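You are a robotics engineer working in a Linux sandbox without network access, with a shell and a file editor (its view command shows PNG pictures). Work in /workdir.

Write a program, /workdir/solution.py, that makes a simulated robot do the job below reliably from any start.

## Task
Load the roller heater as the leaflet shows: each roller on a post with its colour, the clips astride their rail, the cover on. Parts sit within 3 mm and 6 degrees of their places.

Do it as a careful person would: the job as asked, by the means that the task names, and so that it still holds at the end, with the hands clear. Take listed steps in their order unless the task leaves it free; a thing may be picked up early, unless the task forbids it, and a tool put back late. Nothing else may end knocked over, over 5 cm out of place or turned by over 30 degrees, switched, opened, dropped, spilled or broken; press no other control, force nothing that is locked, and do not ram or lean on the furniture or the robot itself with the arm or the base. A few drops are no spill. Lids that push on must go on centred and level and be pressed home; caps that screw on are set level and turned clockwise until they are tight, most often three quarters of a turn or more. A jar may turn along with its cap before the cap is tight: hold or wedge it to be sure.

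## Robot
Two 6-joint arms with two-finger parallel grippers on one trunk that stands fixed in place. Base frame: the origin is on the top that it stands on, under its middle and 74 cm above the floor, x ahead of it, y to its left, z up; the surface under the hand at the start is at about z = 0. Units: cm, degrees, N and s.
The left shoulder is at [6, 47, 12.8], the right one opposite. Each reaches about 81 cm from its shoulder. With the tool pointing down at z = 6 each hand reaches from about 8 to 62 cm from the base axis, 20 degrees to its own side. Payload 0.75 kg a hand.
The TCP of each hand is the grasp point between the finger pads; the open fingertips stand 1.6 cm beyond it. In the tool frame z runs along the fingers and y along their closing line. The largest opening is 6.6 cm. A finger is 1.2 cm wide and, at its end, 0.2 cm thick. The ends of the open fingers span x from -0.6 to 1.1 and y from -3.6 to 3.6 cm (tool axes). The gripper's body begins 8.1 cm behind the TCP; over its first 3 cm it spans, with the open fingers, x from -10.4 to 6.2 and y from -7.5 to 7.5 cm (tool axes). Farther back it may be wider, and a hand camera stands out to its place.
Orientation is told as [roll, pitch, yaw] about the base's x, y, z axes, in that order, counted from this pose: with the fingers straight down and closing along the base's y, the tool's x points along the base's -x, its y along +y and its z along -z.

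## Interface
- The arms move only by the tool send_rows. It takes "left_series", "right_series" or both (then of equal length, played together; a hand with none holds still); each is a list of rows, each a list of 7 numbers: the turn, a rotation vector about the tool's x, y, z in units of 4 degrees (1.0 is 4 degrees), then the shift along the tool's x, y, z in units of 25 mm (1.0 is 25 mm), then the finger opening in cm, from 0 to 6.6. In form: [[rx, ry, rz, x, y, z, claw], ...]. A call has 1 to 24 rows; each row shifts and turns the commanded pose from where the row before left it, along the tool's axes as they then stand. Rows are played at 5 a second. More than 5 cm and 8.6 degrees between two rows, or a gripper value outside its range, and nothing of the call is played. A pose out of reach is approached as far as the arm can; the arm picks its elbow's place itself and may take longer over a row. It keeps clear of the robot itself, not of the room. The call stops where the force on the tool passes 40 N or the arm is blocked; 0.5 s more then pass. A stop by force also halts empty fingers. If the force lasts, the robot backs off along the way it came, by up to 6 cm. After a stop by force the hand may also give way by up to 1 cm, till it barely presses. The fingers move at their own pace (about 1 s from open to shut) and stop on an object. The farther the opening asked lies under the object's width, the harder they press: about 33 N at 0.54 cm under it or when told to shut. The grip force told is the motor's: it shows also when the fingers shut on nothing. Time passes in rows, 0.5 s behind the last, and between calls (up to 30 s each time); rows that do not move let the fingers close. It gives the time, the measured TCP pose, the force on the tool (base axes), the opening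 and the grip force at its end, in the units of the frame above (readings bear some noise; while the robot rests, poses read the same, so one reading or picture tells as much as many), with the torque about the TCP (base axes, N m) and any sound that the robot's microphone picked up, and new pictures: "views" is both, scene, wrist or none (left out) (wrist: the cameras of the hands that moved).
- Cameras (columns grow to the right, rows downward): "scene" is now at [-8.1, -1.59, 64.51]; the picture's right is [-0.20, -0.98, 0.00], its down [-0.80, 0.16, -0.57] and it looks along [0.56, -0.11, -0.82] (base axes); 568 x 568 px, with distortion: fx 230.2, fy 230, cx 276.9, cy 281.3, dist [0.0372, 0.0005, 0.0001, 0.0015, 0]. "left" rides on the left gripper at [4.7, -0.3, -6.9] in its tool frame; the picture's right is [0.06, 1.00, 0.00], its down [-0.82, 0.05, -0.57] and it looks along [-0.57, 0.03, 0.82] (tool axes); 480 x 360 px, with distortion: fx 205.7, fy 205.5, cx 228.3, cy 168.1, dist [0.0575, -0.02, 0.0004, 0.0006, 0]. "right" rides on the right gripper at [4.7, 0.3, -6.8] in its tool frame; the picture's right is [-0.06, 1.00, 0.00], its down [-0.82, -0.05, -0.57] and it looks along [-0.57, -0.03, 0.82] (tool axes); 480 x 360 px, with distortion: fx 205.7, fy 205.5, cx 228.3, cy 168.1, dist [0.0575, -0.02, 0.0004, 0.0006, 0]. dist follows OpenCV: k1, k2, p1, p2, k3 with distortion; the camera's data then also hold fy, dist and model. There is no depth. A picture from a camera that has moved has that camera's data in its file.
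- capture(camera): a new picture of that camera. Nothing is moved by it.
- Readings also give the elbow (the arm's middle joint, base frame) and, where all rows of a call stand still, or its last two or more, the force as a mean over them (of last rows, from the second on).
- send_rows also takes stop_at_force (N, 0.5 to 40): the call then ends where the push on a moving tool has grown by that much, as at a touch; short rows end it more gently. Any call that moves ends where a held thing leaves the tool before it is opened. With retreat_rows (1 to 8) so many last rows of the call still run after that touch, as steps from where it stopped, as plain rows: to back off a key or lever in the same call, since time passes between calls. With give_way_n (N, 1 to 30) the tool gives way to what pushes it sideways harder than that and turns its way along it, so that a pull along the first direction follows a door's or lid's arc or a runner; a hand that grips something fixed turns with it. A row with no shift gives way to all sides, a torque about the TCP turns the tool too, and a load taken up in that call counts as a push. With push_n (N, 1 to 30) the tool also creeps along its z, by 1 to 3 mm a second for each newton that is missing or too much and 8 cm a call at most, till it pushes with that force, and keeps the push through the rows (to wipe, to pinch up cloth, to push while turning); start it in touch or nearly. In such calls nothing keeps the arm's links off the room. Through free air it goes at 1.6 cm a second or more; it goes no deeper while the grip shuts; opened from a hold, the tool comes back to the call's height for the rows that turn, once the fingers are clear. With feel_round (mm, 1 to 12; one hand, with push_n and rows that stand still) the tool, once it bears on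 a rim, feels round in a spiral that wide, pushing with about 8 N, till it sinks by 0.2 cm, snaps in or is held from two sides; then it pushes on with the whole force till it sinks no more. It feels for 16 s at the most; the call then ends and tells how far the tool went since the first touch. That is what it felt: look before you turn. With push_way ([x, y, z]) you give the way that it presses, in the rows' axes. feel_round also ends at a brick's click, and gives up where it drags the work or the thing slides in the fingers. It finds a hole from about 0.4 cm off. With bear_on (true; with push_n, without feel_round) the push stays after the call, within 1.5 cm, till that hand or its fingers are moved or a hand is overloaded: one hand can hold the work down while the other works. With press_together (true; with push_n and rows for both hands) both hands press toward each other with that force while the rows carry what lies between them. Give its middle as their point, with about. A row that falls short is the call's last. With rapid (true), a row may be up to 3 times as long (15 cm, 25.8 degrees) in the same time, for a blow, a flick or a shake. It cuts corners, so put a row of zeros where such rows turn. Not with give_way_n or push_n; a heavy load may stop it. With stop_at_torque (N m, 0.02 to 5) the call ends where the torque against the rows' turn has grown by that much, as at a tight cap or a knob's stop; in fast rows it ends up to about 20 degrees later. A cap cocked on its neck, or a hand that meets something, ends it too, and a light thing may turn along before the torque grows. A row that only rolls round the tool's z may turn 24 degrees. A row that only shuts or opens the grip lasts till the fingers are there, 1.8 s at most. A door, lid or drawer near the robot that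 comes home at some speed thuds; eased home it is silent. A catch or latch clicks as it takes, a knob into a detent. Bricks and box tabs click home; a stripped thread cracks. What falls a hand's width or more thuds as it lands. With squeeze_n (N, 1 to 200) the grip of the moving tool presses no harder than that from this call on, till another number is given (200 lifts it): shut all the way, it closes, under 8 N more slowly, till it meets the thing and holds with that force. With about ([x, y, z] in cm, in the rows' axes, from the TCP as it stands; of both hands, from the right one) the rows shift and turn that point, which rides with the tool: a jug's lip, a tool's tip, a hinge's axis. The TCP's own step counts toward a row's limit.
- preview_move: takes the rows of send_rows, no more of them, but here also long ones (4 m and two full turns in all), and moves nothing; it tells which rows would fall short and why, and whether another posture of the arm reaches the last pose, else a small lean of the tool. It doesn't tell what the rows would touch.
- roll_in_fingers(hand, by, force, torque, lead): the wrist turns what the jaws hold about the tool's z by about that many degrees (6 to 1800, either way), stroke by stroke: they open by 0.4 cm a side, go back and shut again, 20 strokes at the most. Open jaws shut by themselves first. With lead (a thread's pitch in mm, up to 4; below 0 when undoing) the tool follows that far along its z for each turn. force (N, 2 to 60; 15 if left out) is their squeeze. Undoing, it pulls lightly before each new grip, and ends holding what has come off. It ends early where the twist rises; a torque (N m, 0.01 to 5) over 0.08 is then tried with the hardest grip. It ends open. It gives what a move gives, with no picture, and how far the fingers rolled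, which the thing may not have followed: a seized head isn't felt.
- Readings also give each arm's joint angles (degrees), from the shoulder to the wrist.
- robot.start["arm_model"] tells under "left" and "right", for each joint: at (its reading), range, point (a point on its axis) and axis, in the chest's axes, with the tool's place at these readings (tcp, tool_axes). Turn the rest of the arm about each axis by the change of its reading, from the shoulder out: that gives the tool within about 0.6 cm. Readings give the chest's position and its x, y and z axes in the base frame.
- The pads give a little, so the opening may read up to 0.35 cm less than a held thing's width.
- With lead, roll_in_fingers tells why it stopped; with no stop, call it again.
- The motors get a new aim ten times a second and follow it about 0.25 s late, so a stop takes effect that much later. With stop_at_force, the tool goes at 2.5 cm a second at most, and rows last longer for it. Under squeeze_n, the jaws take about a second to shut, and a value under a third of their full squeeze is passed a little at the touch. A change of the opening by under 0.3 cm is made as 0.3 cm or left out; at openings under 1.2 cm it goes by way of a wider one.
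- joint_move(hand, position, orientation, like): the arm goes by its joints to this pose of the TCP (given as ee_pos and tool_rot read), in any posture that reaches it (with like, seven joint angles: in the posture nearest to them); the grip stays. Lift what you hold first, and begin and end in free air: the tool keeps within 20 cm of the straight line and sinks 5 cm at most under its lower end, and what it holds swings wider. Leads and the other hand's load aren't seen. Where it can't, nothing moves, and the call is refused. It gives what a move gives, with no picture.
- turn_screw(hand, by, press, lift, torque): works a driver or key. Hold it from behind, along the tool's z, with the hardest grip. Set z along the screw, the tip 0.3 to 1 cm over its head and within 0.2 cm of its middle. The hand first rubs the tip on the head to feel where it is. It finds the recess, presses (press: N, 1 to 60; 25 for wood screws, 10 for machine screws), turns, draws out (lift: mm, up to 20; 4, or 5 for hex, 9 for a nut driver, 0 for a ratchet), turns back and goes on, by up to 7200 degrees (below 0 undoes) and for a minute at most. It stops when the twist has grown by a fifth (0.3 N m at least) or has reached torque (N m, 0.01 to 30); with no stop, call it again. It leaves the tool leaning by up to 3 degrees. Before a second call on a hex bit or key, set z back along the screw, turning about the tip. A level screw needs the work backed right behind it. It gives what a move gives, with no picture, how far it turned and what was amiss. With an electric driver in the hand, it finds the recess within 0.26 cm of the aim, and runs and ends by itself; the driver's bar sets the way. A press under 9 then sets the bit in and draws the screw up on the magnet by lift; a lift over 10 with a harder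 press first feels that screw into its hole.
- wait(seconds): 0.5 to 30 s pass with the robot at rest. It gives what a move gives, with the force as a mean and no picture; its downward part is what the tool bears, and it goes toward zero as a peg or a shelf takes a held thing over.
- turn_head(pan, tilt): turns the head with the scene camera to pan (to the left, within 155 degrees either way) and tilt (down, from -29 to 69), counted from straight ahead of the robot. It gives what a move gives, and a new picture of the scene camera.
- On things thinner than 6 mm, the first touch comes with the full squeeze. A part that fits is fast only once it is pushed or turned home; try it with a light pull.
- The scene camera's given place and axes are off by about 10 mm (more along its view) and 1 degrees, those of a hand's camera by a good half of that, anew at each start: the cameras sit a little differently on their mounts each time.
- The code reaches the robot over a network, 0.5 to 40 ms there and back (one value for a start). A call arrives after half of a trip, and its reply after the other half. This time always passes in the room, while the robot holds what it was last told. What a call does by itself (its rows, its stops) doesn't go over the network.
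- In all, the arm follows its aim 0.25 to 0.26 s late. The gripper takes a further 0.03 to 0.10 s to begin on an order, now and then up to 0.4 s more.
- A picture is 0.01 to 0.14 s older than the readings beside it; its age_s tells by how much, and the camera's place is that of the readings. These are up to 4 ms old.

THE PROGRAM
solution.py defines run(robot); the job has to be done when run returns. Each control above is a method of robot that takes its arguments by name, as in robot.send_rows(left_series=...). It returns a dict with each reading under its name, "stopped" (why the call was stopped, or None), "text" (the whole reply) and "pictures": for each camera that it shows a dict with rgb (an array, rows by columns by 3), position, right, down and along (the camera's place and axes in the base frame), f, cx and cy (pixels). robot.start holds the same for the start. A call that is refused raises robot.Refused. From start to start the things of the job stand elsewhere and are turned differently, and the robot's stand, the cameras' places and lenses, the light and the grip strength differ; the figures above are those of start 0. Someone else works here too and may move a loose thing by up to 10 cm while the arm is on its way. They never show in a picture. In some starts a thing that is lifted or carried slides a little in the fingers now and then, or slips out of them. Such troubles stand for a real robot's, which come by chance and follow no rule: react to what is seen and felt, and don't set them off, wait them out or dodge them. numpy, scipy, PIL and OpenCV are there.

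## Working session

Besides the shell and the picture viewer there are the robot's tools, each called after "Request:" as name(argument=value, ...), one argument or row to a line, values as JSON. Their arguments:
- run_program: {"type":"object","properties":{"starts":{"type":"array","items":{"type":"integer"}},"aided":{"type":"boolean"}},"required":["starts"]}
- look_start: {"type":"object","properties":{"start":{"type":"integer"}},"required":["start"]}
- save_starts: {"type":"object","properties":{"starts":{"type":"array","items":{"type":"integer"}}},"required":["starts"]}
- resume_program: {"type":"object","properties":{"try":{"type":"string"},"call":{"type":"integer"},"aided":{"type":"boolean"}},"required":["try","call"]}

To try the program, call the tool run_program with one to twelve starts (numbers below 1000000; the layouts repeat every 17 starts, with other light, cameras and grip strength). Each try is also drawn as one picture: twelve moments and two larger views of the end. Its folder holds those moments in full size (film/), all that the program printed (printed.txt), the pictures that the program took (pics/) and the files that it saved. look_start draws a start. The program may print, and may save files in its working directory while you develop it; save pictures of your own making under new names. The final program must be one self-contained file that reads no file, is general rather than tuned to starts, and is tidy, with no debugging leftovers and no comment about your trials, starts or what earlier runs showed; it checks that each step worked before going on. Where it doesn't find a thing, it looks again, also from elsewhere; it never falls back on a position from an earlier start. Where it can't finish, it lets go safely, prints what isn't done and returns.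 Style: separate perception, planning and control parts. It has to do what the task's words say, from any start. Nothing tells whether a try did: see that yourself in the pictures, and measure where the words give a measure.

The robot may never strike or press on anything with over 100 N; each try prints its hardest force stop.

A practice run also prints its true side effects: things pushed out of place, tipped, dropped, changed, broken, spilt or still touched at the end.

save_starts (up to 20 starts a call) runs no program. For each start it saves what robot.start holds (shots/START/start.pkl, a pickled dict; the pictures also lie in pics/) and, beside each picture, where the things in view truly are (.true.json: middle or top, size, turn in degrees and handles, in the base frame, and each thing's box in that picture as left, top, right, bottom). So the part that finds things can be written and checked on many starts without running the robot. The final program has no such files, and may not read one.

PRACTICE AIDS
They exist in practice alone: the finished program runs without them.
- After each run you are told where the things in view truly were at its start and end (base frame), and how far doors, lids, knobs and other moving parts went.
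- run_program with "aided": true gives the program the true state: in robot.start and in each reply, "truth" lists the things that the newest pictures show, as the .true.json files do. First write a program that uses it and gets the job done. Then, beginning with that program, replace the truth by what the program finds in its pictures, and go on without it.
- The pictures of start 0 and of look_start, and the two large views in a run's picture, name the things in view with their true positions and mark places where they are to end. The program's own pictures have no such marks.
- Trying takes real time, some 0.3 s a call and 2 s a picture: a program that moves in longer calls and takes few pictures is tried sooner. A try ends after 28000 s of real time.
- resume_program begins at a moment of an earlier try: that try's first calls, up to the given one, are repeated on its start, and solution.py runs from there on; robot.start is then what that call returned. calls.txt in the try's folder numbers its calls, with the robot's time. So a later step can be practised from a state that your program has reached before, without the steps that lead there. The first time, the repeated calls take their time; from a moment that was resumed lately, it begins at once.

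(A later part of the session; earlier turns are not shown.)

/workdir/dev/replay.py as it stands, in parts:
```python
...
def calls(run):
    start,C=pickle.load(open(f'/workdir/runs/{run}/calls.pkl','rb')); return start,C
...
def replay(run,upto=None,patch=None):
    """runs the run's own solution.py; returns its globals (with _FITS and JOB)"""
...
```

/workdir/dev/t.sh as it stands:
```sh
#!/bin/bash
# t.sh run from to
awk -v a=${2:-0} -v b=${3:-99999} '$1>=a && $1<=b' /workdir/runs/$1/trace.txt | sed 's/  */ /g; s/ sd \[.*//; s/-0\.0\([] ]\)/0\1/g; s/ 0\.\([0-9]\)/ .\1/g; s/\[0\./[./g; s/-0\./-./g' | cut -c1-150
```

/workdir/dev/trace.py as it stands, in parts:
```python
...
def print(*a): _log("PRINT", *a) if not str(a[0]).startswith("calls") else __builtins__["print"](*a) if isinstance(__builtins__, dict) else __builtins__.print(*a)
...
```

```bash
cd /workdir && dev/t.sh 018_start46 112 123 | grep -v " go "; dev/t.sh 018_start46 123 242 | grep "PLAN\|SETBACK\|fallen\|SITS\|SURVEY\|EXAMINE" | cut -c1-140; dev/t.sh 018_start46 208 236; python - <<'EOF'
import sys; sys.path.insert(0,'dev')
import replay
st,C=replay.calls('018_start46')
for k in (234,235): print(C[k-1][2]['text'][:700], len(C[k-1][1]['right_series']))
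EOF
```

```text
 116 find large purple roller 105/108 s0.94 at [46.09 20.49 .48] yaw 0 tilt .1 d [.0 .1 0][-.10 .03 .18]
 121 fingers .0 -> 3.48
 122 STOPPED stopped in row 8 (left hand): the held thing left the tool; the commanded pose is now the measured one
 122 SETBACK the left arm stopped short: stopped in row 8 (left hand): the held thing left the tool; the commanded pose is now the measured one
 122 PRINT the left arm stopped short: stopped in row 8 (left hand): the held thing left the tool; the commanded pose is now the measured one
 122 RECOVER
 123 fingers .0 -> .0
 125 SURVEY
 125 EXAMINE
 133 fallen large purple roller 4 near [46.0 20.3 1.8] None
 133 PLAN ('left', 'large purple roller', '[39.1 11.0 3.9]', 'grasp', 3, 'pitch 24', 'slot', 2, '[-.2 3.5 5.0]', 'tilt 0', 'cost 4.6')
 147 PLAN ('left', 'large purple roller', 'held', 'grasp', 0, 'pitch 24', 'slot', 2, '[-.2 3.5 5.0]', 'tilt 0', 'cost 3.9')
 170 SITS 2 [-.1 1.2 0][-.08 -.01 -.04]
 170 PLAN ('left', 'large purple roller', '[45.6 20.5 3.9]', 'grasp', 1, 'pitch 8', 'slot', None, '[16.0 2.0 .0]', 'tilt 0', 'cost 5.5')
 185 PLAN ('left', 'large purple roller', 'held', 'grasp', 0, 'pitch 8', 'slot', None, '[16.0 2.0 .0]', 'tilt 0', 'cost 5.4')
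 197 PLAN ('right', 'large purple roller', '[16.1 1.9 3.3]', 'grasp', 0, 'pitch 0', 'slot', 3, '[4.8 3.5 5.0]', 'tilt 0', 'cost .4')
 212 SETBACK the right arm stopped short: stopped in row 10 (right hand): the held thing left the tool; the commanded pose is now the measur
 215 SURVEY
 215 EXAMINE
 224 fallen large purple roller 4 near [16.1 1.7 1.8] ('[11.71 .13 1.88]', 'z', '[-.93 -.35 -.01]', 'x', '[.35 -.93 -.05]')
 224 PLAN ('right', 'large purple roller', '[11.7 .1 1.9]', 'grasp', 16, 'pitch 55', 'slot', None, '[12.0 2.0 .0]', 'tilt 0', 'cost 14.7')
 234 SETBACK the right arm stopped short: out of reach
 235 SETBACK the right arm stopped short: out of reach
 236 SETBACK the right arm stopped short: out of reach
 237 SETBACK the right arm stopped short: out of reach
 238 SETBACK the right arm stopped short: out of reach
 239 SETBACK the right arm stopped short: out of reach
 240 SETBACK the right arm stopped short: out of reach
 241 SETBACK the right arm stopped short: out of reach
 242 SETBACK the right arm stopped short: out of reach
 208 go r [16.23 1.82 4.75] miss [.1 .1 .0] [-.04 .11 .01] b0.1 st F [1 3 5] w 5.3
 209 go r [16.29 1.97 4.06] miss [.1 .1 .1] [-.09 -.04 -.00] b0.2 st F [1 3 5] w 5.3
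 210 go r [16.08 1.99 3.70] miss [-.2 -.3 .1] [.12 -.05 .10] b0.1 st F [1 6 4] w 5.3
 211 fingers .0 -> 3.58
 212 STOPPED stopped in row 10 (right hand): the held thing left the tool; the commanded pose is now the measured one
 212 SETBACK the right arm stopped short: stopped in row 10 (right hand): the held thing left the tool; the commanded pose is now the measured one
 212 PRINT the right arm stopped short: stopped in row 10 (right hand): the held thing left the tool; the commanded pose is now the measured one
 212 RECOVER
 213 fingers .0 -> .0
 214 fingers .7 -> .6
 215 go r [16.15 1.79 16.64] miss [-1.3 .4 .1] [-.06 -.10 -.69] b0.0 st F [-2 -9 -9] w .6
 215 SURVEY
 215 EXAMINE
 215 PARK
 216 go r [24.26 -45.15 26.18] miss [-1.4 .6 -.1] [-.26 .15 -.18] b0.0 st F [10 1 6] w .6
 217 go l [16.22 6.27 17.32] miss [.7 .9 -.2] [-.17 .04 -.32] b0.0 st F [-2 12 -3] w 6.6
 219 go l [5.96 11.56 17.17] miss [.5 .8 .3] [.07 .14 -.17] b0.0 st F [-2 -12 3] w 6.6
 221 go l [19.78 15.27 17.38] miss [.6 1.4 .3] [-.06 .13 -.38] b0.0 st F [6 -10 3] w 6.6
 223 go l [28.33 8.72 17.49] miss [.5 1.3 -.1] [.03 .10 -.49] b0.0 st F [-10 10 -4] w 6.6
 224 fallen large purple roller 4 near [16.1 1.7 1.8] ('[11.71 .13 1.88]', 'z', '[-.93 -.35 -.01]', 'x', '[.35 -.93 -.05]')
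 224 PLAN ('right', 'large purple roller', '[11.7 .1 1.9]', 'grasp', 16, 'pitch 55', 'slot', None, '[12.0 2.0 .0]', 'tilt 0', 'cost 14.7')
 224 PARK
 225 go l [23.96 45.00 26.04] miss [.6 1.1 .3] [.04 -.00 -.04] b0.0 st F [9 -3 5] w 6.6
 225 PICK
 226 go r [11.32 -.77 16.06] miss [-1.5 .1 .2] [-.02 -.09 -1.08] b0.0 st F [1 -13 -1] w 5.38
 227 go r [11.23 -.56 11.17] miss [-1.2 0 .2] [.07 -.29 -.77] b0.5 st F [-1 2 6] w 5.38
 228 go r [11.28 -.68 8.31] miss [-.2 -.1 -.2] [.02 -.17 -.12] b1.0 st F [-1 4 6] w 5.38
 229 go r [11.38 -.81 6.89] miss [-.2 .1 -.1] [-.08 -.05 .01] b0.9 st F [-2 2 5] w 5.38
 230 go r [11.41 -.95 6.19] miss [-.2 .3 .1] [-.11 .09 .00] b0.9 st F [-0 1 3] w 5.38
 231 go r [11.38 -.88 5.49] miss [-.2 .1 .1] [-.08 .03 -.00] b1.0 st F [-0 3 6] w 5.38
 232 find large purple roller 64/103 s0.82 at [15.22 1.27 1.61] yaw -70.0 tilt 90.7 d [.1 -.8 .0][.19 -.31 -.32]
 233 go r [11.38 -.74 3.55] miss [.5 -.2 -.2] [.15 .19 .02] b1.1 st F [0 -12 3] w 5.38
 234 SETBACK the right arm stopped short: out of reach
 234 PRINT the right arm stopped short: out of reach
 234 RECOVER
 235 SETBACK the right arm stopped short: out of reach
 235 PRINT the right arm stopped short: out of reach
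 235 RECOVER
 236 SETBACK the right arm stopped short: out of reach
 236 PRINT the right arm stopped short: out of reach
 236 RECOVER
time_s: 319.9
left_ee_pos: [24.45, 44.87, 26.03]
left_tool_rot: [-1.2, -2.0, 2.5]
left_wrist_force: [4.3, -0.7, 0.6]
left_ft_torque: [-0.08, -0.21, -0.02]
left_gripper_width: 6.6
left_grasp_force: 0.0
left_joint angles: [5.5, -33.9, 0.0, 114.4, 0.9, 97.4, 8.1]
left_elbow: [-5.7, 48.1, 40.99]
right_ee_pos: [10.09, -0.08, 4.7]
right_tool_rot: [15.8, -35.7, 15.1]
right_wrist_force: [1.3, -11.5, 2.8]
right_ft_torque: [-0.18, -0.13, -0.24]
right_gripper_width: 5.38
right_grasp_force: 0.0
right_joint angles: [97.8, 19.6, 0.0, 109.0, -52.7, 41.0, 115.5]
right_elbow: [3.91, -31.51, 39.1]
right hand out of reach, approached as far as the arm can: row 1 (row 1: the arm would meet the robot's body; sho 1
time_s: 320.7
left_ee_pos: [24.44, 44.88, 26.03]
left_tool_rot: [-1.2, -2.0, 2.5]
left_wrist_force: [5.0, -0.5, 0.2]
left_ft_torque: [-0.03, -0.24, 0.02]
left_gripper_width: 6.6
left_grasp_force: 0.0
left_joint angles: [5.5, -33.9, 0.0, 114.4, 0.9, 97.4, 8.1]
left_elbow: [-5.7, 48.1, 40.99]
right_ee_pos: [10.06, -0.02, 4.7]
right_tool_rot: [15.8, -35.7, 15.1]
right_wrist_force: [1.0, -11.0, 2.7]
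right_ft_torque: [-0.21, -0.14, -0.26]
right_gripper_width: 5.38
right_grasp_force: 0.0
right_joint angles: [97.8, 19.6, 0.0, 109.0, -52.7, 41.0, 115.5]
right_elbow: [3.91, -31.51, 39.1]
right hand out of reach, approached as far as the arm can: row 1 (row 1: the arm would meet the robot's body; shor 12
```

```bash
cd /workdir && python - <<'EOF'
import sys; sys.path.insert(0,'dev')
import replay,glob
for run in sorted(glob.glob('runs/018_*')):
    st,C=replay.calls(run[5:]); last=None
    for k,(n,kw,r) in enumerate(C):
        if isinstance(r,str): print(run,k+1,'REFUSED',r); continue
        if r['stopped'] or 'out of reach' in r['text']:
            h='left' if 'left_series' in kw else 'right'
            t=[l for l in r['text'].split('\n') if 'reach' in l or 'stopped' in l]
            if run.endswith('46') and k>235: continue
            print(run[5:],k+1,len(kw[h+'_series']),r[h+'_ee_pos'],r[h+'_joint angles'],r[h+'_wrist_force'],'\n     ',t[0][:330])
EOF
```

```text
018_start44 382 5 [24.37, -36.96, 16.74] [39.8, -34.4, 0.0, 133.7, -12.3, 72.4, 45.3] [-1.1, -6.2, -7.3] 
      stopped in row 5 (right hand): the arm was blocked (upper arm on something outside); the commanded pose is now the measured one
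018_start44 439 1 [40.64, -1.37, 8.92] [50.5, 37.9, 0.0, 60.9, 7.0, 68.4, -32.2] [12.9, 13.5, 8.5] 
      stopped in row 1 (right hand): the force on the tool passed its limit at 40 N (the readings are from after the stop); the commanded pose is now the measured one
018_start44 464 1 [40.59, -1.27, 8.91] [50.6, 38.0, 0.0, 60.7, 7.0, 68.5, -32.2] [12.1, 13.6, 7.9] 
      stopped in row 1 (right hand): the force on the tool passed its limit at 40 N (the readings are from after the stop); the commanded pose is now the measured one
018_start44 584 1 [18.96, -43.81, 6.15] [17.1, -35.0, 0.0, 154.3, -2.5, 62.2, 27.2] [-2.5, 0.6, 7.2] 
      right hand out of reach, approached as far as the arm can: row 1 (row 1: the arm would meet the robot's body; short by 0.9 cm and 2.0 degrees)
018_start44 592 1 [18.83, -44.03, 10.29] [39.9, -26.2, 0.0, 144.6, -17.5, 82.6, 146.1] [-0.5, 0.1, 6.8] 
      right hand out of reach, approached as far as the arm can: row 1 (row 1: the arm would meet the robot's body; short by 1.3 cm and 0.0 degrees)
018_start44 598 1 [19.16, -43.88, 9.4] [39.8, -25.0, 0.0, 145.4, -17.8, 79.9, 146.3] [-0.4, 1.3, 7.7] 
      right hand out of reach, approached as far as the arm can: row 1 (row 1: the arm would meet the robot's body; short by 0.6 cm and 0.0 degrees)
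018_start46 122 13 [46.12, 20.06, 11.96] [36.2, 12.0, 0.0, 99.1, -8.1, 44.8, 23.8] [1.4, -2.5, 1.7] 
      stopped in row 8 (left hand): the held thing left the tool; the commanded pose is now the measured one
018_start46 212 14 [16.15, 2.8, 12.93] [79.5, 30.8, 0.0, 64.2, -2.6, 83.8, -2.5] [0.9, 9.7, 4.2] 
      stopped in row 10 (right hand): the held thing left the tool; the commanded pose is now the measured one
018_start46 234 1 [10.09, -0.08, 4.7] [97.8, 19.6, 0.0, 109.0, -52.7, 41.0, 115.5] [1.3, -11.5, 2.8] 
      right hand out of reach, approached as far as the arm can: row 1 (row 1: the arm would meet the robot's body; short by 0.9 cm and 0.0 degrees)
018_start46 235 12 [10.06, -0.02, 4.7] [97.8, 19.6, 0.0, 109.0, -52.7, 41.0, 115.5] [1.0, -11.0, 2.7] 
      right hand out of reach, approached as far as the arm can: row 1 (row 1: the arm would meet the robot's body; short by 1.8 cm and 2.0 degrees)
018_start46 236 12 [10.06, 0.0, 4.71] [97.8, 19.7, 0.0, 108.9, -52.7, 40.9, 115.5] [0.3, -10.5, 3.3] 
      right hand out of reach, approached as far as the arm can: row 1 (row 1: the arm would meet the robot's body; short by 2.7 cm and 3.0 degrees)
018_start47 458 23 [23.47, -39.82, 16.44] [43.1, -35.2, 0.0, 135.8, -20.0, 78.3, 88.1] [-1.0, -3.9, -4.8] 
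      stopped in row 23 (right hand): the arm was blocked (upper arm on something outside); the commanded pose is now the measured one
018_start47 459 6 [24.19, -38.69, 16.9] [44.8, -33.9, 0.0, 134.3, -20.8, 77.2, 86.0] [3.3, 3.5, 0.5] 
      stopped in row 3 (right hand): the arm was blocked (upper arm on something outside); the commanded pose is now the measured one
018_start47 575 22 [44.21, -47.96, 16.89] [-11.1, 10.7, 0.0, 90.1, 18.8, 89.0, 59.5] [1.9, 2.6, 0.2] 
      stopped in row 22 (right hand): the force on the tool passed its limit at 40 N (the readings are from after the stop); the commanded pose is now the measured one
018_start47 657 1 [32.4, 1.33, 13.68] [56.4, 44.2, 0.0, 40.2, 13.9, 96.0, -88.4] [-11.8, -16.5, -9.8] 
      stopped in row 1 (right hand): the force on the tool passed its limit at 40 N (the readings are from after the stop); the commanded pose is now the measured one
018_start48 507 1 [42.89, -7.29, 9.42] [46.0, 34.9, 0.0, 64.3, 3.2, 73.6, -42.1] [-9.7, -10.1, -4.0] 
      stopped in row 1 (right hand): the force on the tool passed its limit at 40 N (the readings are from after the stop); the commanded pose is now the measured one
018_start48 536 14 [25.06, -31.89, 16.43] [52.4, -31.1, 0.0, 133.9, -19.2, 64.1, 49.7] [-0.2, -5.6, -4.5] 
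      stopped in row 14 (right hand): the arm was blocked (upper arm on something outside); the commanded pose is now the measured one
018_start48 630 2 [40.56, -49.89, 17.41] [-10.5, -1.6, 0.0, 103.0, 10.2, 78.8, 58.6] [6.0, -0.2, 3.2] 
      stopped in row 2 (right hand): the force on the tool passed its limit at 40 N (the readings are from after the stop); the commanded pose is now the measured one
018_start48 635 6 [41.97, -54.69, 17.57] [-22.3, -2.8, 0.0, 105.9, 20.4, 70.4, -78.9] [-0.2, 1.0, -0.1] 
      stopped in row 6 (right hand): the arm was blocked (hand on something outside); the commanded pose is now the measured one
```

```bash
cd /workdir && dev/t.sh 018_start44 376 386; echo; dev/t.sh 018_start47 455 470; echo; dev/t.sh 018_start48 533 539; python - <<'EOF'
import sys; sys.path.insert(0,'dev')
import replay,numpy as np
st,C=replay.calls('018_start44'); print(np.round(C[381][1]['right_series'],2)); print(C[381][2]['text'])
EOF
```

```text
 376 go l [36.90 -2.87 4.94] miss [.3 .4 -.2] [-.16 .05 -.69] b0.0 st [-.1 .6 -.2 -.5 .3] F [6 -13 20] w 2.12
 376 pressed to 7 N, left .74 miss [-.16 .05] load 14
 377 go l [36.40 -2.76 10.83] miss [.1 0 -.1] [-.01 -.01 -.01] b-.3 st F [5 -10 1] w 2.12
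 378 fingers 2.8200000000000003 -> 2.84
 379 go l [36.79 -2.92 14.69] miss [.4 -.2 .3] [.07 .08 -.19] b-.1 st F [-8 18 -6] w 2.84
 379 CHECK_SEATED
 380 fit heater 122/152 s0.00 at [30.57 1.87 .04] yaw -7.8 tilt .1 d [0 .1 0][-.05 .01 .04]
 380 fit small green roller 64/64 s0.74 at [36.72 -2.84 4.96] yaw -7.8 tilt .5 d [-.1 .3 0][.02 -.03 -.06]
 380 SITS 9 [-.1 .3 0][.02 -.03 -.06]
 380 PLAN ('right', 'clip', '[27.3 -35.0 2.4]', 'grasp', 2, 'pitch 16', 'slot', 11, '[10.4 -1.5 5.0]', 'tilt 0', 'cost 4.5')
 380 PARK
 381 go l [24.16 44.91 26.13] miss [-.4 .1 .1] [-.16 .09 -.13] b0.0 st F [8 -2 6] w 2.84
 381 PICK
 382 STOPPED stopped in row 5 (right hand): the arm was blocked (upper arm on something outside); the commanded pose is now the measured one
 382 SETBACK the right arm stopped short: stopped in row 5 (right hand): the arm was blocked (upper arm on something outside); the commanded pose is n
 382 PRINT the right arm stopped short: stopped in row 5 (right hand): the arm was blocked (upper arm on something outside); the commanded pose is now
 382 RECOVER
 382 PLAN ('right', 'clip', '[32.7 -22.7 2.4]', 'grasp', 2, 'pitch 16', 'slot', 11, '[10.4 -1.5 5.0]', 'tilt 0', 'cost 4.7')
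 382 PICK
 383 go r [29.65 -23.32 16.21] miss [-.6 .6 .2] [-.15 -.01 -.43] b0.0 st F [-6 -9 -4] w 3.5
 384 find clip 145/158 s0.93 at [32.80 -22.78 .54] yaw -79.2 tilt .1 d [.1 .1 -.1][.07 .05 .04]
 385 go r [32.92 -22.56 16.36] miss [-.7 .9 -.1] [-.12 -.22 -.53] b0.0 st F [-8 -8 -2] w 3.5
 386 go r [33.09 -22.72 11.80] miss [-.4 .4 -.1] [-.29 -.06 -.49] b0.2 st F [0 2 6] w 3.5

 455 fingers 2.36 -> 2.35
 456 go r [26.96 10.49 14.97] miss [-.7 -.2 0] [.14 .00 -.47] b-.3 st F [-3 -12 -6] w 2.35
 456 CHECK_SEATED
 457 fit heater 46/47 s0.00 at [33.17 .63 .04] yaw 146.9 tilt .1 d [-.1 .0 0][-.02 -.02 .04]
 457 fit clip 78/100 s0.67 at [26.85 10.02 5.02] yaw -32.6 tilt .5 d [.2 .4 .5][-.02 -.07 -.02]
 457 SITS 10 [.2 .4 .5][-.02 -.07 -.02]
 457 PLAN ('right', 'clip', '[23.4 -43.0 2.4]', 'grasp', 2, 'pitch 16', 'slot', 11, '[10.4 -1.5 5.0]', 'tilt 0', 'cost 2.8')
 457 PICK
 458 STOPPED stopped in row 23 (right hand): the arm was blocked (upper arm on something outside); the commanded pose is now the measured one
 458 SETBACK the right arm stopped short: stopped in row 23 (right hand): the arm was blocked (upper arm on something outside); the commanded pose is 
 458 PRINT the right arm stopped short: stopped in row 23 (right hand): the arm was blocked (upper arm on something outside); the commanded pose is no
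 458 RECOVER
 458 PLAN ('right', 'clip', '[26.4 -33.8 2.8]', 'grasp', 2, 'pitch 16', 'slot', 11, '[10.4 -1.5 5.0]', 'tilt 0', 'cost 3.1')
 458 PICK
 459 STOPPED stopped in row 3 (right hand): the arm was blocked (upper arm on something outside); the commanded pose is now the measured one
 459 SETBACK the right arm stopped short: stopped in row 3 (right hand): the arm was blocked (upper arm on something outside); the commanded pose is n
 459 PRINT the right arm stopped short: stopped in row 3 (right hand): the arm was blocked (upper arm on something outside); the commanded pose is now
 459 RECOVER
 459 PLAN ('right', 'clip', '[23.4 -43.0 2.4]', 'grasp', 2, 'pitch 16', 'slot', 11, '[10.4 -1.5 5.0]', 'tilt 0', 'cost 3.2')
 459 PICK
 461 go r [25.99 -45.44 15.98] miss [-.1 .7 .3] [-.29 .10 -.20] b0.0 st F [-8 2 -5] w 3.46
 462 find clip 90/141 s0.76 at [23.25 -42.73 .41] yaw 45.1 tilt .1 d [.0 .1 .1][.11 .28 -.09]
 463 go r [23.45 -42.97 15.93] miss [0 .5 .3] [-.19 .24 -.24] b0.0 st F [11 -1 4] w 3.46
 464 go r [23.48 -42.71 11.27] miss [-.3 .9 .2] [-.22 -.02 -.23] b0.0 st F [0 -1 5] w 3.46
 465 go r [23.25 -42.71 8.96] miss [0 -.1 -.1] [.01 -.02 -.01] b0.4 st F [-0 -2 6] w 3.46
 466 go r [23.30 -42.73 7.91] miss [.1 -.2 .1] [-.05 .00 -.01] b0.4 st F [0 -1 7] w 3.46
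 467 go r [23.25 -42.71 7.18] miss [-.1 .0 .1] [.01 -.02 .03] b0.2 st F [1 1 7] w 3.46
 468 go r [23.30 -42.71 6.51] miss [0 .2 -.1] [-.04 -.02 .03] b0.2 st F [1 -2 7] w 3.46
 469 find clip NONE
 469 standing clip [23.5 -42.8]0.00 [23.5 -42.8]0.00
 469 SETBACK a clip is not where it was
 469 PRINT a clip is not where it was
 469 RECOVER
 470 go r [23.36 -42.55 14.67] miss [-.3 .8 .3] [-.34 .07 -.17] b0.1 st F [2 1 -8] w 3.46
 470 PLAN ('right', 'clip', '[23.5 -42.8 2.4]', 'grasp', 2, 'pitch 16', 'slot', 11, '[10.4 -1.5 5.0]', 'tilt 0', 'cost 2.5')
 470 PICK

 533 fingers 2.27 -> 2.27
 534 go r [42.28 -7.34 15.27] miss [-.4 .4 .1] [.03 .01 -.77] b0.8 st F [-8 -9 -6] w 2.27
 534 CHECK_SEATED
 535 fit heater 201/224 s0.00 at [32.02 -2.76 .14] yaw -2.5 tilt .1 d [.0 .0 -.3][-.07 -.07 .14]
 535 fit clip 77/88 s0.83 at [42.20 -7.73 5.29] yaw -2.5 tilt 2.0 d [1.8 .8 .0][-.01 -.01 .15]
 535 SITS 10 [1.8 .8 .0][-.01 -.01 .15]
 535 PLAN ('right', 'clip', '[26.3 -35.1 2.4]', 'grasp', 3, 'pitch 24', 'slot', 13, '[10.4 4.5 5.0]', 'tilt 0', 'cost 3.7')
 535 PICK
 536 STOPPED stopped in row 14 (right hand): the arm was blocked (upper arm on something outside); the commanded pose is now the measured one
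 536 SETBACK the right arm stopped short: stopped in row 14 (right hand): the arm was blocked (upper arm on something outside); the commanded pose is 
 536 PRINT the right arm stopped short: stopped in row 14 (right hand): the arm was blocked (upper arm on something outside); the commanded pose is no
 536 RECOVER
 536 PLAN ('right', 'clip', '[26.3 -35.1 2.4]', 'grasp', 2, 'pitch 16', 'slot', 13, '[10.4 4.5 5.0]', 'tilt 0', 'cost 5.4')
 536 PICK
 538 go r [30.04 -34.55 16.43] miss [-1.1 1.2 -.6] [-.43 -.56 -.65] b0.0 st F [-9 -3 -5] w 3.47
 539 find clip 110/145 s0.84 at [26.14 -35.36 .23] yaw 87.9 tilt .0 d [0 0 -1.8][-.27 .18 -.27]
[[ 0.36 -0.91  0.11 -0.26  0.8   0.73  3.45]
 [ 0.17 -0.88  0.07 -0.07  0.82  0.71  3.45]
 [-0.07 -0.92 -0.02  0.07  0.87  0.69  3.45]
 [-0.32 -0.91 -0.1   0.2   0.9   0.67  3.45]
 [-0.33 -0.58 -0.25  0.36  0.94  0.87  3.45]]
time_s: 433.7
left_ee_pos: [24.06, 44.58, 26.05]
left_tool_rot: [-0.3, 0.0, -0.1]
left_wrist_force: [0.6, 0.4, 1.0]
left_ft_torque: [-0.05, -0.04, 0.02]
left_gripper_width: 2.84
left_grasp_force: 0.1
left_joint angles: [7.2, -33.0, 0.0, 113.8, 0.3, 99.3, 7.2]
left_elbow: [-5.28, 48.41, 41.19]
right_ee_pos: [24.37, -36.96, 16.74]
right_tool_rot: [-2.9, -14.3, -2.3]
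right_wrist_force: [-1.1, -6.2, -7.3]
right_ft_torque: [0.23, -0.22, 0.07]
right_gripper_width: 3.5
right_grasp_force: 0.1
right_joint angles: [39.8, -34.4, 0.0, 133.7, -12.3, 72.4, 45.3]
right_elbow: [-3.2, -54.71, 40.91]
right joints allow a turn about the tool's z of: [130.0, -220.0]
the right upper arm leant on something, up to 48 N
chest position: [0.0, 0.01, 12.81]
chest axes: [[1.0, 0.0, 0.0], [0.0, 1.0, 0.0], [0.0, 0.0, 1.0]]
head pan, tilt: [0.0, 58.0]
hardest press of base, trunk or arm so far: 44 N
stops so far: 1
stopped in row 5 (right hand): the arm was blocked (upper arm on something outside); the commanded pose is now the measured one
```

View /workdir/runs/018_start44/film.png

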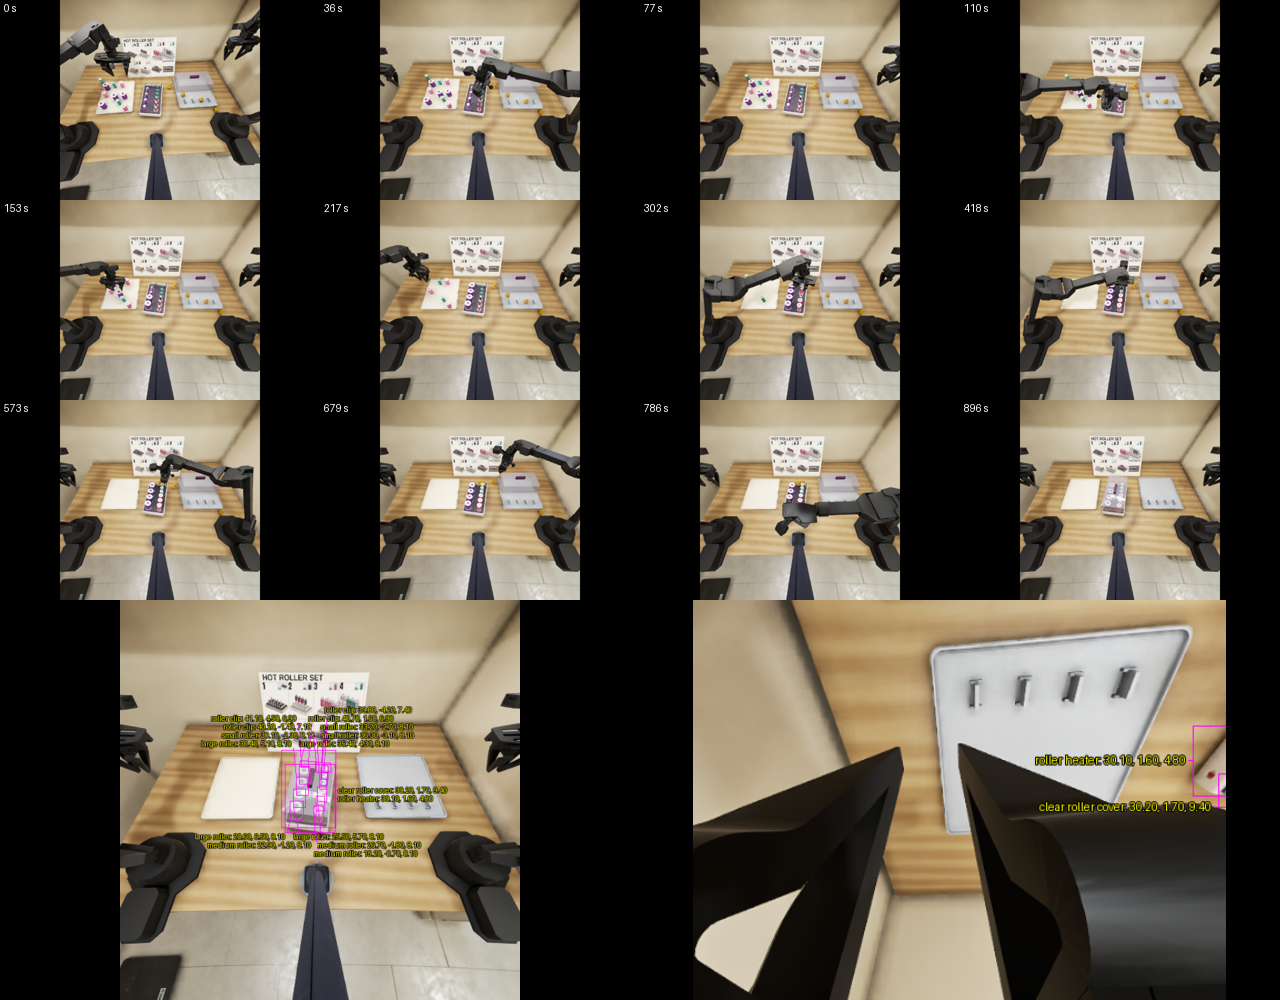

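```bash
cd /workdir && ls && wc -l src/*.py dev/*.py && ls runs | tail -30
```

```text
dev
pics
runs
shots
solution.py
src
start0
tmp
   164 src/10_geometry.py
    99 src/20_shape.py
   199 src/30_things.py
   186 src/40_view.py
    52 src/45_search.py
   196 src/50_find.py
    71 src/55_calib.py
   131 src/60_table.py
   232 src/70_plan.py
   167 src/80_arm.py
   412 src/90_job.py
    27 dev/bias.py
    16 dev/cam.py
    16 dev/e7.py
    16 dev/e8.py
    41 dev/e9.py
     4 dev/ed.py
   100 dev/fit0.py
    12 dev/joints.py
    48 dev/load.py
    20 dev/mkresume.py
    11 dev/mont.py
    14 dev/plot.py
    11 dev/raw.py
    37 dev/replay.py
    13 dev/show.py
     9 dev/tr.py
    99 dev/trace.py
    84 dev/xlib.py
  2487 total
004_start15
005_start1
006_start0
006_start13
006_start2
006_start4
006_start7
006_start9
007_start3
007_start5
007_start6
008_start3
009_start7
010_start7
011_start7
012_start7
013_start7
014_start7
015_start17
015_start18
015_start22
015_start30
016_start35
017_start35
018_start39
018_start42
018_start44
018_start46
018_start47
018_start48
```

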